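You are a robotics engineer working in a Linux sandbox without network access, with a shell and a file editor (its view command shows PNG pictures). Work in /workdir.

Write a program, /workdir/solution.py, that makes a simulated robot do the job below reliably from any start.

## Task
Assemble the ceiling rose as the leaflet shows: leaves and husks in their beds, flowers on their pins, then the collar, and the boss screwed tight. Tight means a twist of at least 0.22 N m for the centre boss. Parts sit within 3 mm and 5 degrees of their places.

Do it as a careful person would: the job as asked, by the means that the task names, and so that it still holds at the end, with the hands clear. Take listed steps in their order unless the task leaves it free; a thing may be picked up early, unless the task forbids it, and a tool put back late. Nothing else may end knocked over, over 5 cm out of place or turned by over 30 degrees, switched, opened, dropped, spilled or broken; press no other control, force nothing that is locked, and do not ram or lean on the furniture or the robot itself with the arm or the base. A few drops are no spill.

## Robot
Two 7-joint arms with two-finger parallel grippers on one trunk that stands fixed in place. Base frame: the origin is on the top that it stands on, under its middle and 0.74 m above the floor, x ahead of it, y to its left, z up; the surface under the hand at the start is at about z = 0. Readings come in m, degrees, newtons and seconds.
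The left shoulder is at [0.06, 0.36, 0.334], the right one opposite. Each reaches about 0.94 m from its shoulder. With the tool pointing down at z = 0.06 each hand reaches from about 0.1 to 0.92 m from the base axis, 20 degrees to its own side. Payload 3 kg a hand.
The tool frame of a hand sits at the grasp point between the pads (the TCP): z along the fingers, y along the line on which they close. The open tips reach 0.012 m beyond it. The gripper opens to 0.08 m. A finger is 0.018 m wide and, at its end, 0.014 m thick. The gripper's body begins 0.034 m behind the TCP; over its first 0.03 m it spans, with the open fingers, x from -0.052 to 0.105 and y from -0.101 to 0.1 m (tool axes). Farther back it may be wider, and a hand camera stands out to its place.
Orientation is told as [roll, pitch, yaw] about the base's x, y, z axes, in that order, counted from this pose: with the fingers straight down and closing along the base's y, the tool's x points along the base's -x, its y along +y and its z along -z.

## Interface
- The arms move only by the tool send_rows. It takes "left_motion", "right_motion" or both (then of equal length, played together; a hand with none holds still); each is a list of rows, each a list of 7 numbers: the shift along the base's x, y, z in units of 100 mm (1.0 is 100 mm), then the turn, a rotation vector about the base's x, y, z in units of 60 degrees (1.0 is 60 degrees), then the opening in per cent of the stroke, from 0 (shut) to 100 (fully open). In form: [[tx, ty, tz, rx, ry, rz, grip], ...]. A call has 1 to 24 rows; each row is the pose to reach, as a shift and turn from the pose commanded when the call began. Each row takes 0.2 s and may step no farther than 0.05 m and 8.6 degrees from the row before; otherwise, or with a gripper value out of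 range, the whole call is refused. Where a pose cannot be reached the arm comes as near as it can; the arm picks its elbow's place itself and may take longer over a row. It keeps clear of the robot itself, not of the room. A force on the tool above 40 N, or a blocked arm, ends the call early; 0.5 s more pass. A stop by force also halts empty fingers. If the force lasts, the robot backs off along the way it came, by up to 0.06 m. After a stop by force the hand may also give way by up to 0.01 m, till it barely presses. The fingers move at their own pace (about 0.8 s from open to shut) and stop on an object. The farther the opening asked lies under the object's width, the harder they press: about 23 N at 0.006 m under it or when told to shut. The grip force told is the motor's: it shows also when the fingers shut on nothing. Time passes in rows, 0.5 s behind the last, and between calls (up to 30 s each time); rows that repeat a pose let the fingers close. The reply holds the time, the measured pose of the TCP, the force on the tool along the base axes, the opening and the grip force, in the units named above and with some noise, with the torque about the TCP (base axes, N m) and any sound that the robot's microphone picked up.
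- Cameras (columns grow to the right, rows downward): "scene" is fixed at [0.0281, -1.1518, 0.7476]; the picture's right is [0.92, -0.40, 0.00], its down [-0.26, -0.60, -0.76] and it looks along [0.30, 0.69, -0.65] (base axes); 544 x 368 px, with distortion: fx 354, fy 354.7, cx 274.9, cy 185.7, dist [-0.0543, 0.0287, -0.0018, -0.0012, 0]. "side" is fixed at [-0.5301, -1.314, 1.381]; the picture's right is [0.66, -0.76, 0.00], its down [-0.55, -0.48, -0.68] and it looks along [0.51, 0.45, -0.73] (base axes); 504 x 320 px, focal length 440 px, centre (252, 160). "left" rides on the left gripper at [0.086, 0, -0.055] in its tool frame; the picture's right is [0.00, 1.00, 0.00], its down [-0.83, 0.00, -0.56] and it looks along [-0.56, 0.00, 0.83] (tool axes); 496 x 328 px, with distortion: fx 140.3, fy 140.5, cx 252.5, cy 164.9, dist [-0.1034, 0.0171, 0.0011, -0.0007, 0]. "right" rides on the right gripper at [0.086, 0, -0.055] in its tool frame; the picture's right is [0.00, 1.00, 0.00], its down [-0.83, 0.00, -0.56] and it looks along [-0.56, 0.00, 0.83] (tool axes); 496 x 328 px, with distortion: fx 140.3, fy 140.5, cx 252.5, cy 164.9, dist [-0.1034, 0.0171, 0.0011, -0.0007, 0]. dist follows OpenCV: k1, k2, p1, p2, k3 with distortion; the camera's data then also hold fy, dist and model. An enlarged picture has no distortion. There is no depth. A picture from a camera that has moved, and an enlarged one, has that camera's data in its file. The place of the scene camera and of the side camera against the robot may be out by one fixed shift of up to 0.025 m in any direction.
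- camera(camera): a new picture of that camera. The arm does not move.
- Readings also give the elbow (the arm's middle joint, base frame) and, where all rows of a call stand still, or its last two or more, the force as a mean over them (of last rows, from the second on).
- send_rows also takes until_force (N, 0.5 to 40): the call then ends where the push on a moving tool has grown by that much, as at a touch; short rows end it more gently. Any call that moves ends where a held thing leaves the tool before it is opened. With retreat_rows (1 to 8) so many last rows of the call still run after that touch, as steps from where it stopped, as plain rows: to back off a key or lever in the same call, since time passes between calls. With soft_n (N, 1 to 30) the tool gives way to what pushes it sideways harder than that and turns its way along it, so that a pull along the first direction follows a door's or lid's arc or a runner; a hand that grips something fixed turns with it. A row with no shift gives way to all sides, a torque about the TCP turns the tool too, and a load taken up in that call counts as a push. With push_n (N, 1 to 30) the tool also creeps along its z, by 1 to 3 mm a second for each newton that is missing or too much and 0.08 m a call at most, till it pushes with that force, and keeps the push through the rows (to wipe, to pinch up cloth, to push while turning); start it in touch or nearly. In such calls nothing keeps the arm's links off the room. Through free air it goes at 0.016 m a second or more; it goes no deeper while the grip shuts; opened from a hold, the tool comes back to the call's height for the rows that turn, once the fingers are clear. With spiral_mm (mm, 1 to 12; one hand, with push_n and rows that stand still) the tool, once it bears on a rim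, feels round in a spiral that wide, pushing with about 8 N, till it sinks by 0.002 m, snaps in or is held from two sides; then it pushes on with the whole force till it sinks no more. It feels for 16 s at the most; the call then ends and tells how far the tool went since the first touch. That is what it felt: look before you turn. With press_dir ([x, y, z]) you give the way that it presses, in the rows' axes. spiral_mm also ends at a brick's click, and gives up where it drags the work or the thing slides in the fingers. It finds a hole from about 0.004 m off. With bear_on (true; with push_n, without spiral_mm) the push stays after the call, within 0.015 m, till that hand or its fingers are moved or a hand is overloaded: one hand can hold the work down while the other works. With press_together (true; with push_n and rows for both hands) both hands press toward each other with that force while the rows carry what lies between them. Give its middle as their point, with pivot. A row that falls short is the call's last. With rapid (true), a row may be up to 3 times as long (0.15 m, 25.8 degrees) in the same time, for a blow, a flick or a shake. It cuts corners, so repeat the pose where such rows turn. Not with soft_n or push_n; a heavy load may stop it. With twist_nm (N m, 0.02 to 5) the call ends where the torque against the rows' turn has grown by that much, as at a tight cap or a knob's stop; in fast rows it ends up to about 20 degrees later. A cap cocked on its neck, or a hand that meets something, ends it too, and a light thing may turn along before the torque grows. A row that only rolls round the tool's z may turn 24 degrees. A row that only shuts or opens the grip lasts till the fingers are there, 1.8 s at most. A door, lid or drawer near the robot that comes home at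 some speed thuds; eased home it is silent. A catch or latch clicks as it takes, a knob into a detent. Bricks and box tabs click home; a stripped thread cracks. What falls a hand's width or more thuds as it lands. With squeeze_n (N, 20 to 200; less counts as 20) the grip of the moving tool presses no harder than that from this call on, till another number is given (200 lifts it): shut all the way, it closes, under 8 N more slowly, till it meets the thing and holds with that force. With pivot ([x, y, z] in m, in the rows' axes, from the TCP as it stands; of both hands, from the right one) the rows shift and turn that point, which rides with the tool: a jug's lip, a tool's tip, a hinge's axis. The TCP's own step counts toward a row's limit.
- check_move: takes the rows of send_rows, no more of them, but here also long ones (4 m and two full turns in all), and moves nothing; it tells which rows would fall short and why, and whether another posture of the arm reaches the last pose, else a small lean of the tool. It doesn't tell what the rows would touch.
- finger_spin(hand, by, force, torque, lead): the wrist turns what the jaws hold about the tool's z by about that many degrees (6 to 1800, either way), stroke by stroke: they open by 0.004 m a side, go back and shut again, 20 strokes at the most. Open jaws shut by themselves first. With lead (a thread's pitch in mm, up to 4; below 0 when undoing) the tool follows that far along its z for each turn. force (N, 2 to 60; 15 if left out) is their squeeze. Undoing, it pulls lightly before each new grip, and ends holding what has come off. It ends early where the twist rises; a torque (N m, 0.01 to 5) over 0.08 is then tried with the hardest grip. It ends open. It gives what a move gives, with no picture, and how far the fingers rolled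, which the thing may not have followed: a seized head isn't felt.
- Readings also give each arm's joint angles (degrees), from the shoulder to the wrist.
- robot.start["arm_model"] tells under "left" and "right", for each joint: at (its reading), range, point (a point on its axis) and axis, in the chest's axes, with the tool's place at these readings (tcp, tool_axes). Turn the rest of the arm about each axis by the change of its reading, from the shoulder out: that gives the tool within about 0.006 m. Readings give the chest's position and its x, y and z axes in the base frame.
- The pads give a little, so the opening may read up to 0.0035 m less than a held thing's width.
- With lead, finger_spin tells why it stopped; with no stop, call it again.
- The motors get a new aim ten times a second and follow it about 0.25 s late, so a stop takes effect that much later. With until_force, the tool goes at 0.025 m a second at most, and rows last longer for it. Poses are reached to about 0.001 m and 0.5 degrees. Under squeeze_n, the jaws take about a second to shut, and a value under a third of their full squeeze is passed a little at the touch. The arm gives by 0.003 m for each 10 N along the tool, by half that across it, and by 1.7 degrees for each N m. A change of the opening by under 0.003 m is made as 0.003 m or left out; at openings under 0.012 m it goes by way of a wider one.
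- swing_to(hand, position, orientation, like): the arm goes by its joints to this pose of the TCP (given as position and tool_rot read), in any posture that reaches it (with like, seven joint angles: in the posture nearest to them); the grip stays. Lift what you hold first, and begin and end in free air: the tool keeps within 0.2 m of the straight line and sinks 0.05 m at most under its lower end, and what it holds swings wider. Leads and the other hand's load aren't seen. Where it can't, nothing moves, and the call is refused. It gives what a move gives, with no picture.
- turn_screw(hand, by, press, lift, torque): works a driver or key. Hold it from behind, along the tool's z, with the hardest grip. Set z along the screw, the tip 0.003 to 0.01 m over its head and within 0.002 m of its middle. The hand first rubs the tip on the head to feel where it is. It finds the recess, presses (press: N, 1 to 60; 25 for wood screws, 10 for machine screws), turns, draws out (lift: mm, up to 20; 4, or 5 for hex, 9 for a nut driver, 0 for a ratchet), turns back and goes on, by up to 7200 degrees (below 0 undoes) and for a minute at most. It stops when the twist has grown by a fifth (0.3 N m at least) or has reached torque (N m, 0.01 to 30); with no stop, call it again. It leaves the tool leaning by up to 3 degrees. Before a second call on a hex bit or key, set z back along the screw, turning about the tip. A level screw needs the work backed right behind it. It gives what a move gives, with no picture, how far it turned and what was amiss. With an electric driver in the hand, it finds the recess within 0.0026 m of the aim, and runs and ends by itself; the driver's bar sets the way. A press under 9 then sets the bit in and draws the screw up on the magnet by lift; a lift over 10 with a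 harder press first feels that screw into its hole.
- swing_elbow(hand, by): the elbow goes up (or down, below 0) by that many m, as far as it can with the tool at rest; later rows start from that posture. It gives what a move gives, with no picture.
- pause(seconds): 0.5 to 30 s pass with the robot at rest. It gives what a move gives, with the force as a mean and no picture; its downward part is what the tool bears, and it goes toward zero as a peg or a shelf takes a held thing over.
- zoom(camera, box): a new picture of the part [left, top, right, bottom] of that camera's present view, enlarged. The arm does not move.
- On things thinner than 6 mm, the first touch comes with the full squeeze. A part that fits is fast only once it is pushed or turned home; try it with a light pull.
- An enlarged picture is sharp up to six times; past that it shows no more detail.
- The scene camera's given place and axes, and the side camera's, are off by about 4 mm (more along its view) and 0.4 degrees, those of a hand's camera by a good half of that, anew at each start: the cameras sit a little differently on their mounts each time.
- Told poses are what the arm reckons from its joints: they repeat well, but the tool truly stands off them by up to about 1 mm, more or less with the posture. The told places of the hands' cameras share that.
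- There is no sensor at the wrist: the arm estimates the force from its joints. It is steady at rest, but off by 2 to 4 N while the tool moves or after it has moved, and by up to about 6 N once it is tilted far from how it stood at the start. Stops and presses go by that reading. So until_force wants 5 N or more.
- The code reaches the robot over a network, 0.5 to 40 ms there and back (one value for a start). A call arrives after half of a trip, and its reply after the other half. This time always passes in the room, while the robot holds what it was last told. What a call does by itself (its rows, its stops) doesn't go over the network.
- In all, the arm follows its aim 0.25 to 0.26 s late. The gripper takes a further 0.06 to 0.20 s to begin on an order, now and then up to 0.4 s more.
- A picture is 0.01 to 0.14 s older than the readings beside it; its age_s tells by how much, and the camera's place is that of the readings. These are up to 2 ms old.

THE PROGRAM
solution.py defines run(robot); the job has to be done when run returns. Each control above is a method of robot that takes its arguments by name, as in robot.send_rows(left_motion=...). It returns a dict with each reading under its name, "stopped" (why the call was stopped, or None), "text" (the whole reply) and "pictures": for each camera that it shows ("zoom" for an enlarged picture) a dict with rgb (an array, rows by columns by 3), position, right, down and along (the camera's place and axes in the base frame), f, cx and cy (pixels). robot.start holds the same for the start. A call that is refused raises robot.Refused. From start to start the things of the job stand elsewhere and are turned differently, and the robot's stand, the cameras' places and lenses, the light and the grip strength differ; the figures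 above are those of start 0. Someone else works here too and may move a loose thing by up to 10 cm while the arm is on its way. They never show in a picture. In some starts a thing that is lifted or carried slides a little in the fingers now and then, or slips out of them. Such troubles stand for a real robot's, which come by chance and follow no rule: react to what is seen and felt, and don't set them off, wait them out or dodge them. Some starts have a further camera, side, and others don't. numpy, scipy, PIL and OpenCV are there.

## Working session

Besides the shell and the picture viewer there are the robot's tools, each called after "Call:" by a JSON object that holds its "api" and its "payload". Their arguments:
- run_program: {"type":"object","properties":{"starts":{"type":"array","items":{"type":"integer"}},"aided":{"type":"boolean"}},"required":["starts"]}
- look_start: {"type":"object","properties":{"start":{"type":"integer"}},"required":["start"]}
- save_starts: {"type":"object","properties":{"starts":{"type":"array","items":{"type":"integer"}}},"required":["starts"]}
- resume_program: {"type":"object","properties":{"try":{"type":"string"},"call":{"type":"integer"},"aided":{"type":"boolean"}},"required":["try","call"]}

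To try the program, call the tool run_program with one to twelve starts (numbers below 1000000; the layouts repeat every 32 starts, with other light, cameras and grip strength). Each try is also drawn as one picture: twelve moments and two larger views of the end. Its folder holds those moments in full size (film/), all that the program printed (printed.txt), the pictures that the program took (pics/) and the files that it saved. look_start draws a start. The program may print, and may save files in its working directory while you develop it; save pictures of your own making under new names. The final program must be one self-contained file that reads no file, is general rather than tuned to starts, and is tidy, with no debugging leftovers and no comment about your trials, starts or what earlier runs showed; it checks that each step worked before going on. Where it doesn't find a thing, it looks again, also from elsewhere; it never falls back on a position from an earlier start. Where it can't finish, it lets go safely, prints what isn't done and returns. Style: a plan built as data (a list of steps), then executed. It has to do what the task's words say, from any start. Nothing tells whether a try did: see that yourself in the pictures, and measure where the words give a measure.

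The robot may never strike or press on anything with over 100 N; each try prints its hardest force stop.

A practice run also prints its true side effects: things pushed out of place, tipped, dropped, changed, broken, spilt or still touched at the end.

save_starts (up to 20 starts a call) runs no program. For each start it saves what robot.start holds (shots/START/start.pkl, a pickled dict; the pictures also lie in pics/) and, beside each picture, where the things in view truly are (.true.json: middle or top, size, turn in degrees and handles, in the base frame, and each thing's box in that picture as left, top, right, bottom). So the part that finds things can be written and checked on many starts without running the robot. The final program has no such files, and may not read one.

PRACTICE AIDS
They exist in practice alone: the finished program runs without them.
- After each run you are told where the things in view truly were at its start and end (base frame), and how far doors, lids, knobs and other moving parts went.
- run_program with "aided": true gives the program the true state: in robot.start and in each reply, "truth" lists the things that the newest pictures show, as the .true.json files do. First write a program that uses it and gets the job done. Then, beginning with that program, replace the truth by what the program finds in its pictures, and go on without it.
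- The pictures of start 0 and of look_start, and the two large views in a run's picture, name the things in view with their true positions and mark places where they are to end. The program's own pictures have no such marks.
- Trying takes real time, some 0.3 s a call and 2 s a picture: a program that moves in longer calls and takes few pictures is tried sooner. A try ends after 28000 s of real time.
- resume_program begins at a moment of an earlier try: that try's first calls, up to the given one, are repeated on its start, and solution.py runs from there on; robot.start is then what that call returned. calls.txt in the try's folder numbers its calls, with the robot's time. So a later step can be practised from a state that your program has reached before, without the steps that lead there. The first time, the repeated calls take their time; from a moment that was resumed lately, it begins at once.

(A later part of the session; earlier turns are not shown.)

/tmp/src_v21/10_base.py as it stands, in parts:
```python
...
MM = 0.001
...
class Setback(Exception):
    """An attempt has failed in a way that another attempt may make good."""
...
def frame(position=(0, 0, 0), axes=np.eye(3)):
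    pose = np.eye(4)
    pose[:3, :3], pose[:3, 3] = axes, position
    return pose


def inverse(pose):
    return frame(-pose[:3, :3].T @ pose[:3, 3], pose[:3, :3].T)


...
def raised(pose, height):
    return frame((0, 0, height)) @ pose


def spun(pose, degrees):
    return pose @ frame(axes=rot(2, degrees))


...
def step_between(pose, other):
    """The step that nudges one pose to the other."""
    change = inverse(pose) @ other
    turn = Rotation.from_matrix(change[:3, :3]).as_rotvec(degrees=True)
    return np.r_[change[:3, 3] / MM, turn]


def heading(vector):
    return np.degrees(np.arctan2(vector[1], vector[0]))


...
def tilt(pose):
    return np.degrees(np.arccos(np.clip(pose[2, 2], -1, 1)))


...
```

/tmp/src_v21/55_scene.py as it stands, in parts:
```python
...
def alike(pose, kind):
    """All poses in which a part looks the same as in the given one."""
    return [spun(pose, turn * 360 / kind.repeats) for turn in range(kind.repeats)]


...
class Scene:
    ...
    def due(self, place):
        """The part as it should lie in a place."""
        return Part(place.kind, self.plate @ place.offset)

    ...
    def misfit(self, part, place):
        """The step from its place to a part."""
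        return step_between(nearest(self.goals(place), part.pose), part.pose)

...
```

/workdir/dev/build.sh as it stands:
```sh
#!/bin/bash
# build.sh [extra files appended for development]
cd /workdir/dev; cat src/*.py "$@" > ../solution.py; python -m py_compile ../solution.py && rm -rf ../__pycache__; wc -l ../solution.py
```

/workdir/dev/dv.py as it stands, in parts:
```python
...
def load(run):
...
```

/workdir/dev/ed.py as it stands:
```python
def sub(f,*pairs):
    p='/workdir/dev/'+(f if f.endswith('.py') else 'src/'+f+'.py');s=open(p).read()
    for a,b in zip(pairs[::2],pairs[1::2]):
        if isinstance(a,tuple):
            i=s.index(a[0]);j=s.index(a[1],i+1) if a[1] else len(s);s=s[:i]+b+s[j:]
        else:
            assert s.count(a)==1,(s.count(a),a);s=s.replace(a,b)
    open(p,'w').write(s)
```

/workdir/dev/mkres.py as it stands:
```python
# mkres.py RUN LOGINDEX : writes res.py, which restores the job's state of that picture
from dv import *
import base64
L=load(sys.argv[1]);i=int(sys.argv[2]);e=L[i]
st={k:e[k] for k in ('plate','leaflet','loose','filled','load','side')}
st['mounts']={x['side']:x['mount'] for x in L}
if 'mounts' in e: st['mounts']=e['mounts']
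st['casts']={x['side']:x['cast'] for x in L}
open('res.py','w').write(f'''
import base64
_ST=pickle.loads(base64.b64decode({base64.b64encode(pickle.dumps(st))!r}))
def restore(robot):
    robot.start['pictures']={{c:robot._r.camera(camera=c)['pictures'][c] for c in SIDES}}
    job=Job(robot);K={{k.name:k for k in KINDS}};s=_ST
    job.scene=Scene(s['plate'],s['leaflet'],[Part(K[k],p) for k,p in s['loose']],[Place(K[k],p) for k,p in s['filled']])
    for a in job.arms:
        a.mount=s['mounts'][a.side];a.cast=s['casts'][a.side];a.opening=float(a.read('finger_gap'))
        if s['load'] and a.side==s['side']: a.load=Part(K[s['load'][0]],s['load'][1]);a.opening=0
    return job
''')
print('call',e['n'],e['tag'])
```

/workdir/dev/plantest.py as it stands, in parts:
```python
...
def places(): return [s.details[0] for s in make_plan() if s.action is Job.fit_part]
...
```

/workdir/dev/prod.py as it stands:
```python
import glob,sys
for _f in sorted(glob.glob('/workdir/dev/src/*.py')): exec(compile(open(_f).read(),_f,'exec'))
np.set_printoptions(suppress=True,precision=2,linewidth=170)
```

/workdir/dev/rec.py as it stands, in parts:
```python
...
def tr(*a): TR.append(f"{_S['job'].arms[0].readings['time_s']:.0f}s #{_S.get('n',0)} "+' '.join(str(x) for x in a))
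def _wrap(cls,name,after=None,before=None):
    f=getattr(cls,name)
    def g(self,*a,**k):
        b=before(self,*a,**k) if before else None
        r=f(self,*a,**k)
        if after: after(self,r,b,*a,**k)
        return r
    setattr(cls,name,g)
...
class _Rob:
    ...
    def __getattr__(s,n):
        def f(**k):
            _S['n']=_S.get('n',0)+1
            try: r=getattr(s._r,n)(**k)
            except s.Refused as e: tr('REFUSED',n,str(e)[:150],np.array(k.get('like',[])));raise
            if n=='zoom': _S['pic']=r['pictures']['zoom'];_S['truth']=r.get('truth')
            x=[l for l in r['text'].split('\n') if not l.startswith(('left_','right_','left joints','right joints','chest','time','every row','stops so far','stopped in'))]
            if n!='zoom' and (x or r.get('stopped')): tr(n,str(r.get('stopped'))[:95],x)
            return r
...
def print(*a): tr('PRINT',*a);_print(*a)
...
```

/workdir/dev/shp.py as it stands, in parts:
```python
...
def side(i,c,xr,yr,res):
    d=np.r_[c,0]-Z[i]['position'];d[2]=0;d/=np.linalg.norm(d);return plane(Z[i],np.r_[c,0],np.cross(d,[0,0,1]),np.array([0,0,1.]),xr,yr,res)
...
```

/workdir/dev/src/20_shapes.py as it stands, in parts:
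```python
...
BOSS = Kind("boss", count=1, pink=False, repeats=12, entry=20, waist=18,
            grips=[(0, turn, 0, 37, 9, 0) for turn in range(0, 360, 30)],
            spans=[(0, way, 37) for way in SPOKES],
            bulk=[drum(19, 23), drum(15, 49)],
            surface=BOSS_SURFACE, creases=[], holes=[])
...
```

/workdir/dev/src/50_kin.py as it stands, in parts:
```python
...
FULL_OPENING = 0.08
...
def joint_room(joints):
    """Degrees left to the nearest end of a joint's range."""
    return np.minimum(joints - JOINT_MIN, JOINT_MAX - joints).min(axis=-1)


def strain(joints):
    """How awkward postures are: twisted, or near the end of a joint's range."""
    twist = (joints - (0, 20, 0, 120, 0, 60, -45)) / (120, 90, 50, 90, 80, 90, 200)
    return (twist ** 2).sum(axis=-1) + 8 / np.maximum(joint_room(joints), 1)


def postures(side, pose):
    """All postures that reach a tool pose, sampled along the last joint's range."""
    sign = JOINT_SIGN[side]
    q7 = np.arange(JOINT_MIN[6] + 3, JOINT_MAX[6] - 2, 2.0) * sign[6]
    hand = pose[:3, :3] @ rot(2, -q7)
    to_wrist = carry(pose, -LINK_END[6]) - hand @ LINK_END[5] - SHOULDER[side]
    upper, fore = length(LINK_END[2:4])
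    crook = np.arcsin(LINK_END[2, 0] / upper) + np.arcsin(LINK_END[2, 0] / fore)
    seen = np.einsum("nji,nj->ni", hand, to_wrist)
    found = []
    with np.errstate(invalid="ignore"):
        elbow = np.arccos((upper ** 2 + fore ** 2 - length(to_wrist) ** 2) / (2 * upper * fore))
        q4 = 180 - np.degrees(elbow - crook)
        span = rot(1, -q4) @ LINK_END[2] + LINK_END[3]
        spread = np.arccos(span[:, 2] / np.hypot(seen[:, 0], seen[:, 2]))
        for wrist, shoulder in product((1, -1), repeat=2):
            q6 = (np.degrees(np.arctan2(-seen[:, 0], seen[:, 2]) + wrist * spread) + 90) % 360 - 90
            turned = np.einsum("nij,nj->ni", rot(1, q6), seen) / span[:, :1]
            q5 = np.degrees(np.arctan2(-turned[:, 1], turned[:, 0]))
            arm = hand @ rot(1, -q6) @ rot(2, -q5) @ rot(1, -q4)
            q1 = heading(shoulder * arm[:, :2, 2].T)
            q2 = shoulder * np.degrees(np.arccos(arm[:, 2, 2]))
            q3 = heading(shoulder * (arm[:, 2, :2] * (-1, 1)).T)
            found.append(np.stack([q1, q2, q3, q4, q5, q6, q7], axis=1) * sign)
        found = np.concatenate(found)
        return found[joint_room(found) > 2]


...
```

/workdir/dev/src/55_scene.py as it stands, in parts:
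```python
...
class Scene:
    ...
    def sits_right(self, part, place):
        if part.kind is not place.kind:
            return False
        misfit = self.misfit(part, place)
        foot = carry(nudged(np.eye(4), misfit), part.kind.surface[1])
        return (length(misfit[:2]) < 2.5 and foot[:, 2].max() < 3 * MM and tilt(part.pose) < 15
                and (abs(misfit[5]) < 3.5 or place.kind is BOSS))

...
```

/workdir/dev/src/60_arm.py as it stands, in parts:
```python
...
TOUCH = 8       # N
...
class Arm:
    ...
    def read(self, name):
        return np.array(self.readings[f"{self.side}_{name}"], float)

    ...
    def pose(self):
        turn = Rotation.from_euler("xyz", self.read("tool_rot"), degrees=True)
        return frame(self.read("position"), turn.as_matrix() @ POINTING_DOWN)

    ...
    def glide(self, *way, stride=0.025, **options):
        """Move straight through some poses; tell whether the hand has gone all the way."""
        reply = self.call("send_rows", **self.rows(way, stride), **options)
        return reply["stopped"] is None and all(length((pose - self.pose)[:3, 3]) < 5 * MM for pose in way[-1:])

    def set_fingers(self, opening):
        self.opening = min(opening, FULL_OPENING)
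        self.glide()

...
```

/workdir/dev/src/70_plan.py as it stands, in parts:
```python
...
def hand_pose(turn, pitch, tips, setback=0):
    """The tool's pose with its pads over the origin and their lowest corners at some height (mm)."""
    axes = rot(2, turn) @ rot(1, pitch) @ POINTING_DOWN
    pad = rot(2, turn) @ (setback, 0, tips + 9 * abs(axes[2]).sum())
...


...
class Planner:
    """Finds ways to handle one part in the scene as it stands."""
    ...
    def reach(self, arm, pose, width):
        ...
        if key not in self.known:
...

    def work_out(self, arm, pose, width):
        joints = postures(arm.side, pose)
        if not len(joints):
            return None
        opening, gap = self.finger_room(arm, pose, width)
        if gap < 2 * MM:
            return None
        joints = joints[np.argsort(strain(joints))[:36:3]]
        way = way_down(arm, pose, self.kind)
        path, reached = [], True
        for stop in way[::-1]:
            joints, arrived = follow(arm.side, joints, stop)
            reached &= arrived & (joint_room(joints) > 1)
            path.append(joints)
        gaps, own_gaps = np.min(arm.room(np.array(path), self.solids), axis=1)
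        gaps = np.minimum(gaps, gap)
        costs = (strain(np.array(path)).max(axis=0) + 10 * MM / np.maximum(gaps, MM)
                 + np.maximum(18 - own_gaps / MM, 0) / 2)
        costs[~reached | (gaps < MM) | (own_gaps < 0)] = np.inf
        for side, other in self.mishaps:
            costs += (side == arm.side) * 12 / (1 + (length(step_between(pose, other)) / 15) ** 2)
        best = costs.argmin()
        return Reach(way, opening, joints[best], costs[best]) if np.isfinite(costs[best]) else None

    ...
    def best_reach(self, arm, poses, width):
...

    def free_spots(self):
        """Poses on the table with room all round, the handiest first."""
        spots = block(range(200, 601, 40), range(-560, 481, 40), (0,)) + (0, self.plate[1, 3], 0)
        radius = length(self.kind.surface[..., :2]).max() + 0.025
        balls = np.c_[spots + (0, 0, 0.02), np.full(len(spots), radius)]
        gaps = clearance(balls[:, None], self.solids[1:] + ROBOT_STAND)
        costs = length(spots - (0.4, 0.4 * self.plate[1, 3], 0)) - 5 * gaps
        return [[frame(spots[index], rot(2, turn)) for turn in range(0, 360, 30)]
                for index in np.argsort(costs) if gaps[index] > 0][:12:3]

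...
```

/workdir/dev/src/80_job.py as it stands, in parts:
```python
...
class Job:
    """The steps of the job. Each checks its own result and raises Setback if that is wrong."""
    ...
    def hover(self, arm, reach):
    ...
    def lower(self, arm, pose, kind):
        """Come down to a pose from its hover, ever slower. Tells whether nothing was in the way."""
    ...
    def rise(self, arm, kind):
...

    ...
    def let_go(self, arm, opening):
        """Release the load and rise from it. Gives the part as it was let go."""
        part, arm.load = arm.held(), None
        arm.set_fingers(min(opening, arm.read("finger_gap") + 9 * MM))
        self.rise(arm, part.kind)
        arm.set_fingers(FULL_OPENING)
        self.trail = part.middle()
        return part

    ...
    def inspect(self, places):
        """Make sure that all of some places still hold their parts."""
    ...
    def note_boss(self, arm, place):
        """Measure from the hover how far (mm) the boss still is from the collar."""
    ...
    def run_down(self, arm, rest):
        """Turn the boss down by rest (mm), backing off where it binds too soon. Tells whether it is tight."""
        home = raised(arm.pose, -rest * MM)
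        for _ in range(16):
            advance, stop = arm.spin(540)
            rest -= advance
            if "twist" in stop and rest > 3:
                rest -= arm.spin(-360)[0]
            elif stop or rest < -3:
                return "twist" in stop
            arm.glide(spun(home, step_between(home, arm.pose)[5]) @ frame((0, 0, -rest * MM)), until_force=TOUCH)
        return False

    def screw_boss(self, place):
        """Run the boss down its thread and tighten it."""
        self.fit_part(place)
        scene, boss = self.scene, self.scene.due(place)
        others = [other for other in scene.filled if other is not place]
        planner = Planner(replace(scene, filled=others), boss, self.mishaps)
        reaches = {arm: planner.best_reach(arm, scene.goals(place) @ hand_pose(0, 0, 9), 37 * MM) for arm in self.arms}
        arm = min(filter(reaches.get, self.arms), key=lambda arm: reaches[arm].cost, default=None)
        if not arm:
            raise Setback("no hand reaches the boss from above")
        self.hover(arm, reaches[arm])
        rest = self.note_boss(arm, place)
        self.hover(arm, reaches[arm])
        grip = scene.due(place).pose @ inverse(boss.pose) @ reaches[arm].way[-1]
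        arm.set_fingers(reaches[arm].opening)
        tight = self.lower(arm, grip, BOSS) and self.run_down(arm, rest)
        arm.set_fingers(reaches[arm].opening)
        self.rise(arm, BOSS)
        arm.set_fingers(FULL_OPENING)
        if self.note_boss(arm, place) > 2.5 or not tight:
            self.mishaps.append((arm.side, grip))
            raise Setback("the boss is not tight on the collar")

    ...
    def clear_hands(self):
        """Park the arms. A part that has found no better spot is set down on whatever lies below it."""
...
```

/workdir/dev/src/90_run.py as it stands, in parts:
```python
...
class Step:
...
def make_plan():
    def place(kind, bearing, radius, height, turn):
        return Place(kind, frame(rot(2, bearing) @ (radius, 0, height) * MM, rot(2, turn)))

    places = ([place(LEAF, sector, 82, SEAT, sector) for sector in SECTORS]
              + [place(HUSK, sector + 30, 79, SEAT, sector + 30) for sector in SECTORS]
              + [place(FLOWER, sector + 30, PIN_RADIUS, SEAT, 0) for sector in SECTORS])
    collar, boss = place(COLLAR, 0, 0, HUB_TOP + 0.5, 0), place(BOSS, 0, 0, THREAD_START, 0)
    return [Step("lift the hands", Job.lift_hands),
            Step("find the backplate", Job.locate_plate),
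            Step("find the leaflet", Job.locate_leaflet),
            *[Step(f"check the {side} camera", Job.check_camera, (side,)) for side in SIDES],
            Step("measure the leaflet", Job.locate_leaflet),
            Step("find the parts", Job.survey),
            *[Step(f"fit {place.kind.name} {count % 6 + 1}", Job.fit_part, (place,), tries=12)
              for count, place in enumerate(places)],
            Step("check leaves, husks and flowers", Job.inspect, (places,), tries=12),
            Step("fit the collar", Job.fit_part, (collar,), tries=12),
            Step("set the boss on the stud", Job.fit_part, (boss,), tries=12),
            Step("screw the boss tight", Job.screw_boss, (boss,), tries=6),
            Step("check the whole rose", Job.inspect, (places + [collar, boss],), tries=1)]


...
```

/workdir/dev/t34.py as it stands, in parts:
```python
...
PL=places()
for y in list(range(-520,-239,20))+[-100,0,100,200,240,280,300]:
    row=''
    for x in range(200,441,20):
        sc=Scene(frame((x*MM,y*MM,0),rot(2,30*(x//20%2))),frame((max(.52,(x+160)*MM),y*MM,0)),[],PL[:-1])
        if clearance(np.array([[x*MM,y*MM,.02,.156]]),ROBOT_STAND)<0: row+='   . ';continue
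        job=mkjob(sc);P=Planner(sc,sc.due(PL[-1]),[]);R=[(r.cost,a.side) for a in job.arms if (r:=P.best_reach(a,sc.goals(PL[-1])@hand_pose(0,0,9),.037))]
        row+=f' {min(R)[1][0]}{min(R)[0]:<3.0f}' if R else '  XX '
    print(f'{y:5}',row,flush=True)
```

```bash
cd /workdir/dev; export OMP_NUM_THREADS=1; python - <<'E'
from ed import sub
sub('70_plan','''    def free_spots(self):''','''    def screw_reach(self, arms, boss):
        """The arm to turn the boss with, and its reach. The hand leans a little only where it has to."""
        for lean in (0, 2, -2, 4, -4, 6, -6):
            grips = alike(boss.pose, BOSS) @ hand_pose(0, lean, 9)
            found = [(arm, reach) for arm in arms if (reach := self.best_reach(arm, grips, 37 * MM))]
            if found:
                return min(found, key=lambda entry: entry[1].cost)
        raise Setback("no hand reaches the boss from above")

    def free_spots(self):''')
sub('80_job',('        planner = Planner(replace(scene, filled=others), boss','        arm.set_fingers(FULL_OPENING)\n        if self.note_boss'),
'''        arm, reach = Planner(replace(scene, filled=others), boss, self.mishaps).screw_reach(self.arms, boss)
        self.hover(arm, reach)
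        rest = self.note_boss(arm, place)
        self.hover(arm, reach)
        grip = scene.due(place).pose @ inverse(boss.pose) @ reach.way[-1]
        arm.set_fingers(reach.opening)
        tight = self.lower(arm, grip, BOSS) and self.run_down(arm, rest)
        arm.set_fingers(reach.opening)
        self.rise(arm, BOSS)
''',('        home = raised(arm.pose, -rest','            advance, stop'),'''        home = raised(arm.pose, -rest * MM)
        for _ in range(16):
''','arm.glide(spun(home, step_between(home, arm.pose)[5]) @ frame((0, 0, -rest * MM)), until_force=TOUCH)',
'arm.glide(raised(spun(home, step_between(home, arm.pose)[5]), rest * MM), until_force=TOUCH)')
sub('t34.py',("R=[(r.cost","    print(f'{y"),'''R=0
        try: a,r=P.screw_reach(job.arms,sc.due(PL[-1]));row+=f' {a.side[0]}{180-tilt(r.way[-1]):.0f}{r.cost:<2.0f}'
        except Setback: row+='  XX '
''','list(range(-520,-239,20))+[-100,0,100,200,240,280,300]','range(-520,-370,20)','range(200,441,20)','range(250,341,10)')
E
python t34.py; tail -12 ../runs/022_start10/trace.txt | cut -c1-100 | head -4; grep -c REFUSED ../runs/022_start10/trace.txt; tail -8 ../runs/022_start10/calls.txt; python -c "
from dv import *
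print(len(load('022_start10')))"
```

```text
 -520  r610 r411 r210 r010 r08  r07  r07  r06  r04  r03 
 -500    .    .  r69  r212 r010 r08  r07  r07  r06  r04 
 -480    .    .    .  r610 r410 r011 r08  r07  r07  r06 
 -460    .    .    .    .  r610 r49  r012 r08  r07  r07 
 -440    .    .    .    .    .  r69  r211 r010 r08  r07 
 -420    .    .    .    .    .  l63  r411 r013 r08  r07 
 -400    .    .    .    .    .    .  l04  l23  r013 r08 
 -380    .    .    .    .    .    .  l02  l02  l02  l02 
1282s #782  load p156 True [-0.5 -0.5  0.3  1.4 -0.2 -4. ] gap 36.2
1286s #786 send_rows stopped in row 10 (right hand): the force on the tool changed by as much as was
1289s #786  lower False [-0.   0.5  1.2] F [-0.6 -1.5  2.5]
1289s #787  load p157 True [-0.3  0.1  0.5  1.4 -0.2 -3.7] gap 36.2
16
772 1288.6 s zoom
773 1289.6 s send_rows
774 1292.3 s send_rows
775 1293.5 s send_rows
776 1293.5 s zoom
777 1296.9 s swing_to
778 1298.0 s swing_to
779 1298.7 s swing_to
159
```

```bash
cd /workdir/dev; export OMP_NUM_THREADS=1; python mkres.py 022_start10 158; cat > exp13.py <<'E'
def _run(robot):
    job=restore(robot);boss=make_plan()[-2].details[0];job.scene.filled.append(boss)
    def forced(self,arms,b):
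        found=[(a,r) for lean in (6,-6) for a in arms if (r:=self.best_reach(a,alike(b.pose,BOSS)@hand_pose(0,lean,9),.037))]
        return min(found,key=lambda e:e[1].cost)
    if FORCE: Planner.screw_reach=forced
    _wrap(Arm,'spin',lambda s,r,b,d:print('spin',r[0],r[1][:20],s.pose[:3,3]/MM,round(180-tilt(s.pose),1),s.read('joint angles'),s.read('finger_gap'),s.read('torque')))
    _wrap(Job,'note_boss',lambda s,r,*a:print('rest',r,s.scene.plate[:2,3]/MM,heading(s.scene.plate[:,0])))
    try: job.screw_boss(boss);job.inspect(list(job.scene.filled))
    finally: print([k for k in job.arms[0].readings if k[:4] not in('left','righ')])
    job.clear_hands()
FORCE=1
E
./build.sh rec.py res.py exp13.py
```

```text
call 791 seat<fit_part<carry_out<run
2052 ../solution.py
```

Call:
{"api": "resume_program", "payload": {"try": "022_start10", "call": 776, "aided": true}}

```text
start 10: the program ran to its end; ended at 1492 s after 35 calls; force stops 0; side effects: none; picture: runs/023_start10/film.png
truly, at the start (base frame, m): rose backplate middle [0.321, -0.41, 0.041], turned -91.0 degrees; long plaster leaf middle [0.153, -0.17, 0.01], turned -111.0 degrees; small plaster husk middle [0.295, -0.671, 0.011], turned 164.0 degrees; plaster flower middle [0.127, -0.656, 0.008], turned -104.0 degrees; long plaster leaf middle [0.294, -0.182, 0.01], turned -104.0 degrees; small plaster husk middle [0.49, -0.611, 0.011], turned -96.0 degrees; plaster flower middle [0.344, -0.817, 0.008], turned 135.0 degrees; long plaster leaf middle [0.292, -0.003, 0.01], turned -106.0 degrees; small plaster husk middle [0.6, -0.775, 0.011], turned 166.0 degrees; plaster flower middle [0.376, -0.629, 0.008], turned 144.0 degrees; long plaster leaf middle [0.445, -0.2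, 0.01], turned 0.0 degrees; small plaster husk middle [0.183, -0.77, 0.011], turned -82.0 degrees; plaster flower middle [0.487, -0.703, 0.008], turned 158.0 degrees; long plaster leaf middle [0.49, -0.136, 0.01], turned -173.0 degrees; small plaster husk middle [0.573, -0.695, 0.011], turned 171.0 degrees; plaster flower middle [0.44, -0.611, 0.008], turned -68.0 degrees
truly, at the end (base frame, m): rose backplate middle [0.32, -0.406, 0.041], turned -91.0 degrees; long plaster leaf middle [0.39, -0.449, 0.032], turned -30.0 degrees; small plaster husk middle [0.282, -0.338, 0.033], turned 119.0 degrees; plaster flower middle [0.258, -0.513, 0.03], turned -90.0 degrees; long plaster leaf middle [0.321, -0.325, 0.032], turned 90.0 degrees; small plaster husk middle [0.361, -0.338, 0.033], turned 60.0 degrees; plaster flower middle [0.444, -0.407, 0.03], turned 82.0 degrees; long plaster leaf middle [0.248, -0.447, 0.032], turned -150.0 degrees; small plaster husk middle [0.4, -0.406, 0.033], turned -1.0 degrees; plaster flower middle [0.26, -0.3, 0.03], turned -90.0 degrees; long plaster leaf middle [0.392, -0.366, 0.032], turned 30.0 degrees; small plaster husk middle [0.281, -0.474, 0.033], turned -120.0 degrees; plaster flower middle [0.38, -0.513, 0.03], turned 39.0 degrees; long plaster leaf middle [0.25, -0.365, 0.032], turned 150.0 degrees; small plaster husk middle [0.685, -0.011, 0.008], turned -121.0 degrees; plaster flower middle [0.383, -0.3, 0.03], turned 29.0 degrees
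rest 8.62452839174081 [ 321.6 -411.7] 29.346575760942116
spin 2.25  [ 318.5 -407.1   91.9] 6.1 [  55.1   70.3   32.7   50.   -31.9   61.1 -190.4] 0.0554 [0.1 0.2 0.1]
spin 2.25  [ 320.7 -406.3   95. ] 6.1 [  54.    70.4   34.7   50.4  -34.5   61.5 -189.5] 0.0554 [ 0.1 -0.3  0.1]
spin 2.25  [ 320.3 -407.3   91.4] 6.2 [  54.    71.8   35.8   48.5  -34.5   62.4 -190.6] 0.0554 [ 0.2 -0.1  0.1]
spin 2.25  [ 321.3 -407.9   87.5] 6.0 [  54.4   72.1   35.2   48.2  -34.9   62.1 -190.7] 0.056 [-0.1  0.1  0.2]
spin 0.0875 the twist at the wri [ 317.7 -410.5   88.8] 6.9 [ 62.6  67.1  16.8  51.2 -15.9  56.8 -49.3] 0.0562 [ 0.   0.1 -0. ]
['stopped', 'text', 'time_s', 'chest position', 'chest axes', '2.88 times; it has an f, cx and cy of its own', 'truth', 'pictures', 'arm_model', 'fingers rolled', 'strokes']
CRASH )
  File "solution.py", line 1608, in note_plate
    raise Setback("the plate is not where it was")
<run_path>.Setback: the plate is not where it was
```

```bash
cd /workdir/dev; export OMP_NUM_THREADS=1; python - <<'E'
from ed import sub
sub('70_plan',('    def screw_reach(','    def free_spots('),'''    def screw_reach(self, arms, boss):
        """The arm to turn the boss with, and its reach. The hand has to be upright, or it would rock the plate."""
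        grips = alike(boss.pose, BOSS) @ hand_pose(0, 0, 9)
        found = [(arm, reach) for arm in arms if (reach := self.best_reach(arm, grips, 37 * MM))]
        if not found:
            raise Setback("no hand reaches the boss from above")
        return min(found, key=lambda entry: entry[1].cost)

''','(joint_room(joints) > 1)','(joint_room(joints) > 0.5)')
sub('50_kin','found[joint_room(found) > 2]','found[joint_room(found) > 0.6]','8 / np.maximum(joint_room(joints), 1)','8 / np.maximum(joint_room(joints), 0.5)')
sub('55_scene','abs(misfit[5]) < 3.5','abs(misfit[5]) < 4')
sub('90_run','''            Step("check the whole rose"''','''            Step("check that husks and flowers have stayed put", Job.inspect, (places[6:],), tries=6),
            Step("check the whole rose"''')
sub('exp13.py','FORCE=1','FORCE=0')
E
python t34.py; ./build.sh rec.py res.py exp13.py
```

```text
 -520   XX   XX  r014 r010 r08  r07  r07  r06  r04  r03 
 -500    .    .   XX   XX  r010 r08  r07  r07  r06  r04 
 -480    .    .    .   XX   XX  r011 r08  r07  r07  r06 
 -460    .    .    .    .   XX   XX  r012 r08  r07  r07 
 -440    .    .    .    .    .   XX  r024 r010 r08  r07 
 -420    .    .    .    .    .   XX   XX  r014 r08  r07 
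 -400    .    .    .    .    .    .  l04   XX  r013 r08 
 -380    .    .    .    .    .    .  l02  l02  l02  l02 
2052 ../solution.py
```

Call:
{"api": "resume_program", "payload": {"try": "022_start10", "call": 776, "aided": true}}

```text
start 10: the program ran to its end; ended at 1280 s after 2 calls; force stops 0; side effects: none; picture: runs/024_start10/film.png
truly, at the start (base frame, m): rose backplate middle [0.321, -0.41, 0.041], turned -91.0 degrees; long plaster leaf middle [0.153, -0.17, 0.01], turned -111.0 degrees; small plaster husk middle [0.295, -0.671, 0.011], turned 164.0 degrees; plaster flower middle [0.127, -0.656, 0.008], turned -104.0 degrees; long plaster leaf middle [0.294, -0.182, 0.01], turned -104.0 degrees; small plaster husk middle [0.49, -0.611, 0.011], turned -96.0 degrees; plaster flower middle [0.344, -0.817, 0.008], turned 135.0 degrees; long plaster leaf middle [0.292, -0.003, 0.01], turned -106.0 degrees; small plaster husk middle [0.6, -0.775, 0.011], turned 166.0 degrees; plaster flower middle [0.376, -0.629, 0.008], turned 144.0 degrees; long plaster leaf middle [0.445, -0.2, 0.01], turned 0.0 degrees; small plaster husk middle [0.183, -0.77, 0.011], turned -82.0 degrees; plaster flower middle [0.487, -0.703, 0.008], turned 158.0 degrees; long plaster leaf middle [0.49, -0.136, 0.01], turned -173.0 degrees; small plaster husk middle [0.573, -0.695, 0.011], turned 171.0 degrees; plaster flower middle [0.44, -0.611, 0.008], turned -68.0 degrees
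truly, at the end (base frame, m): rose backplate middle [0.321, -0.411, 0.041], turned -91.0 degrees; long plaster leaf middle [0.391, -0.454, 0.032], turned -31.0 degrees; small plaster husk middle [0.283, -0.342, 0.033], turned 119.0 degrees; plaster flower middle [0.259, -0.517, 0.03], turned -90.0 degrees; long plaster leaf middle [0.322, -0.33, 0.032], turned 90.0 degrees; small plaster husk middle [0.362, -0.343, 0.033], turned 60.0 degrees; plaster flower middle [0.445, -0.412, 0.03], turned 82.0 degrees; long plaster leaf middle [0.249, -0.451, 0.032], turned -151.0 degrees; small plaster husk middle [0.4, -0.411, 0.033], turned -1.0 degrees; plaster flower middle [0.261, -0.304, 0.03], turned -91.0 degrees; long plaster leaf middle [0.393, -0.37, 0.032], turned 30.0 degrees; small plaster husk middle [0.282, -0.479, 0.033], turned -121.0 degrees; plaster flower middle [0.381, -0.517, 0.03], turned 39.0 degrees; long plaster leaf middle [0.251, -0.369, 0.032], turned 150.0 degrees; small plaster husk middle [0.685, -0.011, 0.008], turned -121.0 degrees; plaster flower middle [0.384, -0.305, 0.03], turned 29.0 degrees
['stopped', 'text', 'time_s', 'chest position', 'chest axes', '2.88 times; it has an f, cx and cy of its own', 'truth', 'pictures', 'arm_model']
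CRASH  1019, in due
    return Part(place.kind, self.plate @ place.offset)
                ^^^^^^^^^^
AttributeError: 'list' object has no attribute 'kind'
```

```bash
cd /workdir/dev; export OMP_NUM_THREADS=1; python - <<'E'
from ed import sub
sub('70_plan',('    def screw_reach(','    def free_spots('),'''    def screw_reach(self, arms, boss):
        """The arm to turn the boss with, and its reach. The hand leans a little only where it has to."""
        for lean in (0, 2, -2, 4, -4, 6, -6):
            grips = alike(boss.pose, BOSS) @ hand_pose(0, lean, 9)
            found = [(arm, reach) for arm in arms if (reach := self.best_reach(arm, grips, 37 * MM))]
            if found:
                return min(found, key=lambda entry: entry[1].cost)
        raise Setback("no hand reaches the boss from above")

''','(joint_room(joints) > 0.5)','(joint_room(joints) > 1)')
sub('50_kin','found[joint_room(found) > 0.6]','found[joint_room(found) > 2]','8 / np.maximum(joint_room(joints), 0.5)','8 / np.maximum(joint_room(joints), 1)')
sub('rec.py',"if n!='zoom' and (x or r.get('stopped')):","if n=='check_move' and 'short' in r['text']: tr('SHORT',r['text'][:400].replace('\\n',' '),{a.side:(a.read('joint angles').tolist(),(a.pose[:3,3]/MM).round().tolist()) for a in _S['job'].arms if a.side+'_motion' in k})\n            elif n!='zoom' and (x or r.get('stopped')):")
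E
grep -h -B1 "does not reach down" ../runs/022_start{24,28,35}/trace.txt | grep check_move | cut -c1-260;  grep -h -E -B3 "does not reach down" ../runs/022_start35/trace.txt | grep -v -E "check_move|PRINT" | cut -c1-130; grep -h "== " ../runs/022_start24/trace.txt | tail -9 | cut -c1-120; grep -c "head pan" ../runs/02[12]*/trace.txt | grep -v ":0"
```

```text
795s #527 check_move None ["left hand would fall short: row 4, 5, 6, 7 (row 4: the arm would meet the robot's body; short by 0.017 m and 0.0 degrees; no clear posture reaches the last pose from here; it does with the tool turned by [-16.0, 23.0, 11.0] degrees 
811s #533 check_move None ["right hand would fall short: row 5, 6, 7 (row 5: the arm would meet the robot's body; short by 0.025 m and 0.0 degrees; no clear posture reaches the last pose from here; it does with the tool turned by [-9.0, 7.0, 9.0] degrees about
827s #541 check_move None ["left hand would fall short: row 4, 5, 6, 7, 8 (row 4: the arm would meet the robot's body; short by 0.021 m and 0.0 degrees; no clear posture reaches the last pose from here)"]
842s #547 check_move None ["right hand would fall short: row 4, 5, 6, 7 (row 4: the arm would meet the robot's body; short by 0.004 m and 0.0 degrees; no clear posture reaches the last pose from here; it does with the tool turned by [10.0, 6.0, -9.0] degrees a
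859s #555 check_move None ["left hand would fall short: row 5, 6, 7 (row 5: the arm would meet the robot's body; short by 0.027 m and 0.0 degrees; no clear posture reaches the last pose from here; it does with the tool turned by [-9.0, 7.0, 9.0] degrees about 
717s #475 check_move None ["left hand would fall short: row 6, 7 (row 6: the arm would meet the robot's body; short by 0.009 m and 0.0 degrees; no clear posture reaches the last pose from here; it does with the tool turned by [0.0, 13.0, -8.0] degrees about th
207s #145 check_move None ["left hand would fall short: row 4, 5, 6, 7 (row 4: the arm would meet the robot's body; short by 0.02 m and 0.0 degrees; another posture of the arm reaches the last pose)"]
960s #645 check_move None ["left hand would fall short: row 4, 5, 6, 7, 8 (row 4: the arm would meet the robot's body; short by 0.005 m and 0.0 degrees; no clear posture reaches the last pose from here; it does with the tool turned by [-10.0, -9.0, 7.0] degree
1054s #702 check_move None ["right hand would fall short: row 5, 6, 7, 8 (row 5: the arm would meet the robot's body; short by 0.02 m and 0.0 degrees; another posture of the arm reaches the last pose)"]
206s #143  part p34 [ 0.1  0.1 -0.1]
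206s #144 send_rows None ['head pan, tilt: [6.9, 64.2]']
--
959s #643  part p127 [ 0.5 -1.9  0.8]
959s #644 send_rows None ['head pan, tilt: [6.9, 64.2]']
--
1053s #700  part p138 [-0.2  1.8 -0.8]
1053s #701 send_rows None ['head pan, tilt: [6.9, 64.2]']
780s #521 == flower left [ 171.2 -360.1] -> [440. -98.   0.] pitch -30   cost 19.8
795s #527 == flower right [ 169.5 -361.2] -> [440. -98.   0.] pitch 60   cost 23.2
811s #533 == flower left [ 170.6 -361.3] -> [440. -98.   0.] pitch -30   cost 22.9
827s #541 == flower right [ 169.6 -362.1] -> [440. -98.   0.] pitch 60   cost 24.1
842s #547 == flower left [ 170.8 -359.8] -> [440. -98.   0.] pitch 60   cost 27.4
859s #555 == flower right [ 169.2 -361.7] -> [440. -98.   0.] pitch 60   cost 28.6
903s #578 == flower left [439.9 -98.2] -> [456.3  99.5  21.5] pitch 0   cost 4.6
943s #605 == collar right [ 371.3 -446.5] -> [332.3 102.1  41.5] pitch 0   cost 5.3
985s #631 == boss right [ 612.  -357.8] -> [333.9 102.3  76.5] pitch 0   cost 2.2
../runs/022_start35/trace.txt:625
```

```bash
cd /workdir/dev; ls; wc -l src/*.py; cat build.sh
```

```text
ba.py
body.py
build.sh
crop.py
dv.py
ed.py
exp1.py
exp10.py
exp11.py
exp12.py
exp13.py
exp2.py
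exp3.py
exp4.py
exp5.py
exp6.py
exp7.py
exp8.py
exp9.py
guard.py
kin.py
l2.py
layout.py
lg.py
mkres.py
mock.py
mont.py
montage.py
orc.py
orc2.py
plantest.py
plate_cams.pkl
platefit.py
prod.py
rec.py
refine.py
refplate.py
res.py
shapefit.py
show.py
shp.py
smoke.py
src
t1.py
t10.py
t11.py
t12.py
t13.py
t14.py
t15.py
t16.py
t17.py
t18.py
t19.py
t2.py
t20.py
t21.py
t22.py
t23.py
t24.py
t25.py
t26.py
t27.py
t28.py
t29.py
t3.py
t30.py
t31.py
t32.py
t33.py
t34.py
t4.py
t5.py
t6.py
t7.py
t8.py
t9.py
vt.py
  139 src/10_base.py
  169 src/20_shapes.py
  242 src/30_view.py
  242 src/40_find.py
  131 src/50_kin.py
  129 src/55_scene.py
  174 src/60_arm.py
  271 src/70_plan.py
  420 src/80_job.py
   56 src/90_run.py
 1973 total
#!/bin/bash
# build.sh [extra files appended for development]
cd /workdir/dev; cat src/*.py "$@" > ../solution.py; python -m py_compile ../solution.py && rm -rf ../__pycache__; wc -l ../solution.py
```

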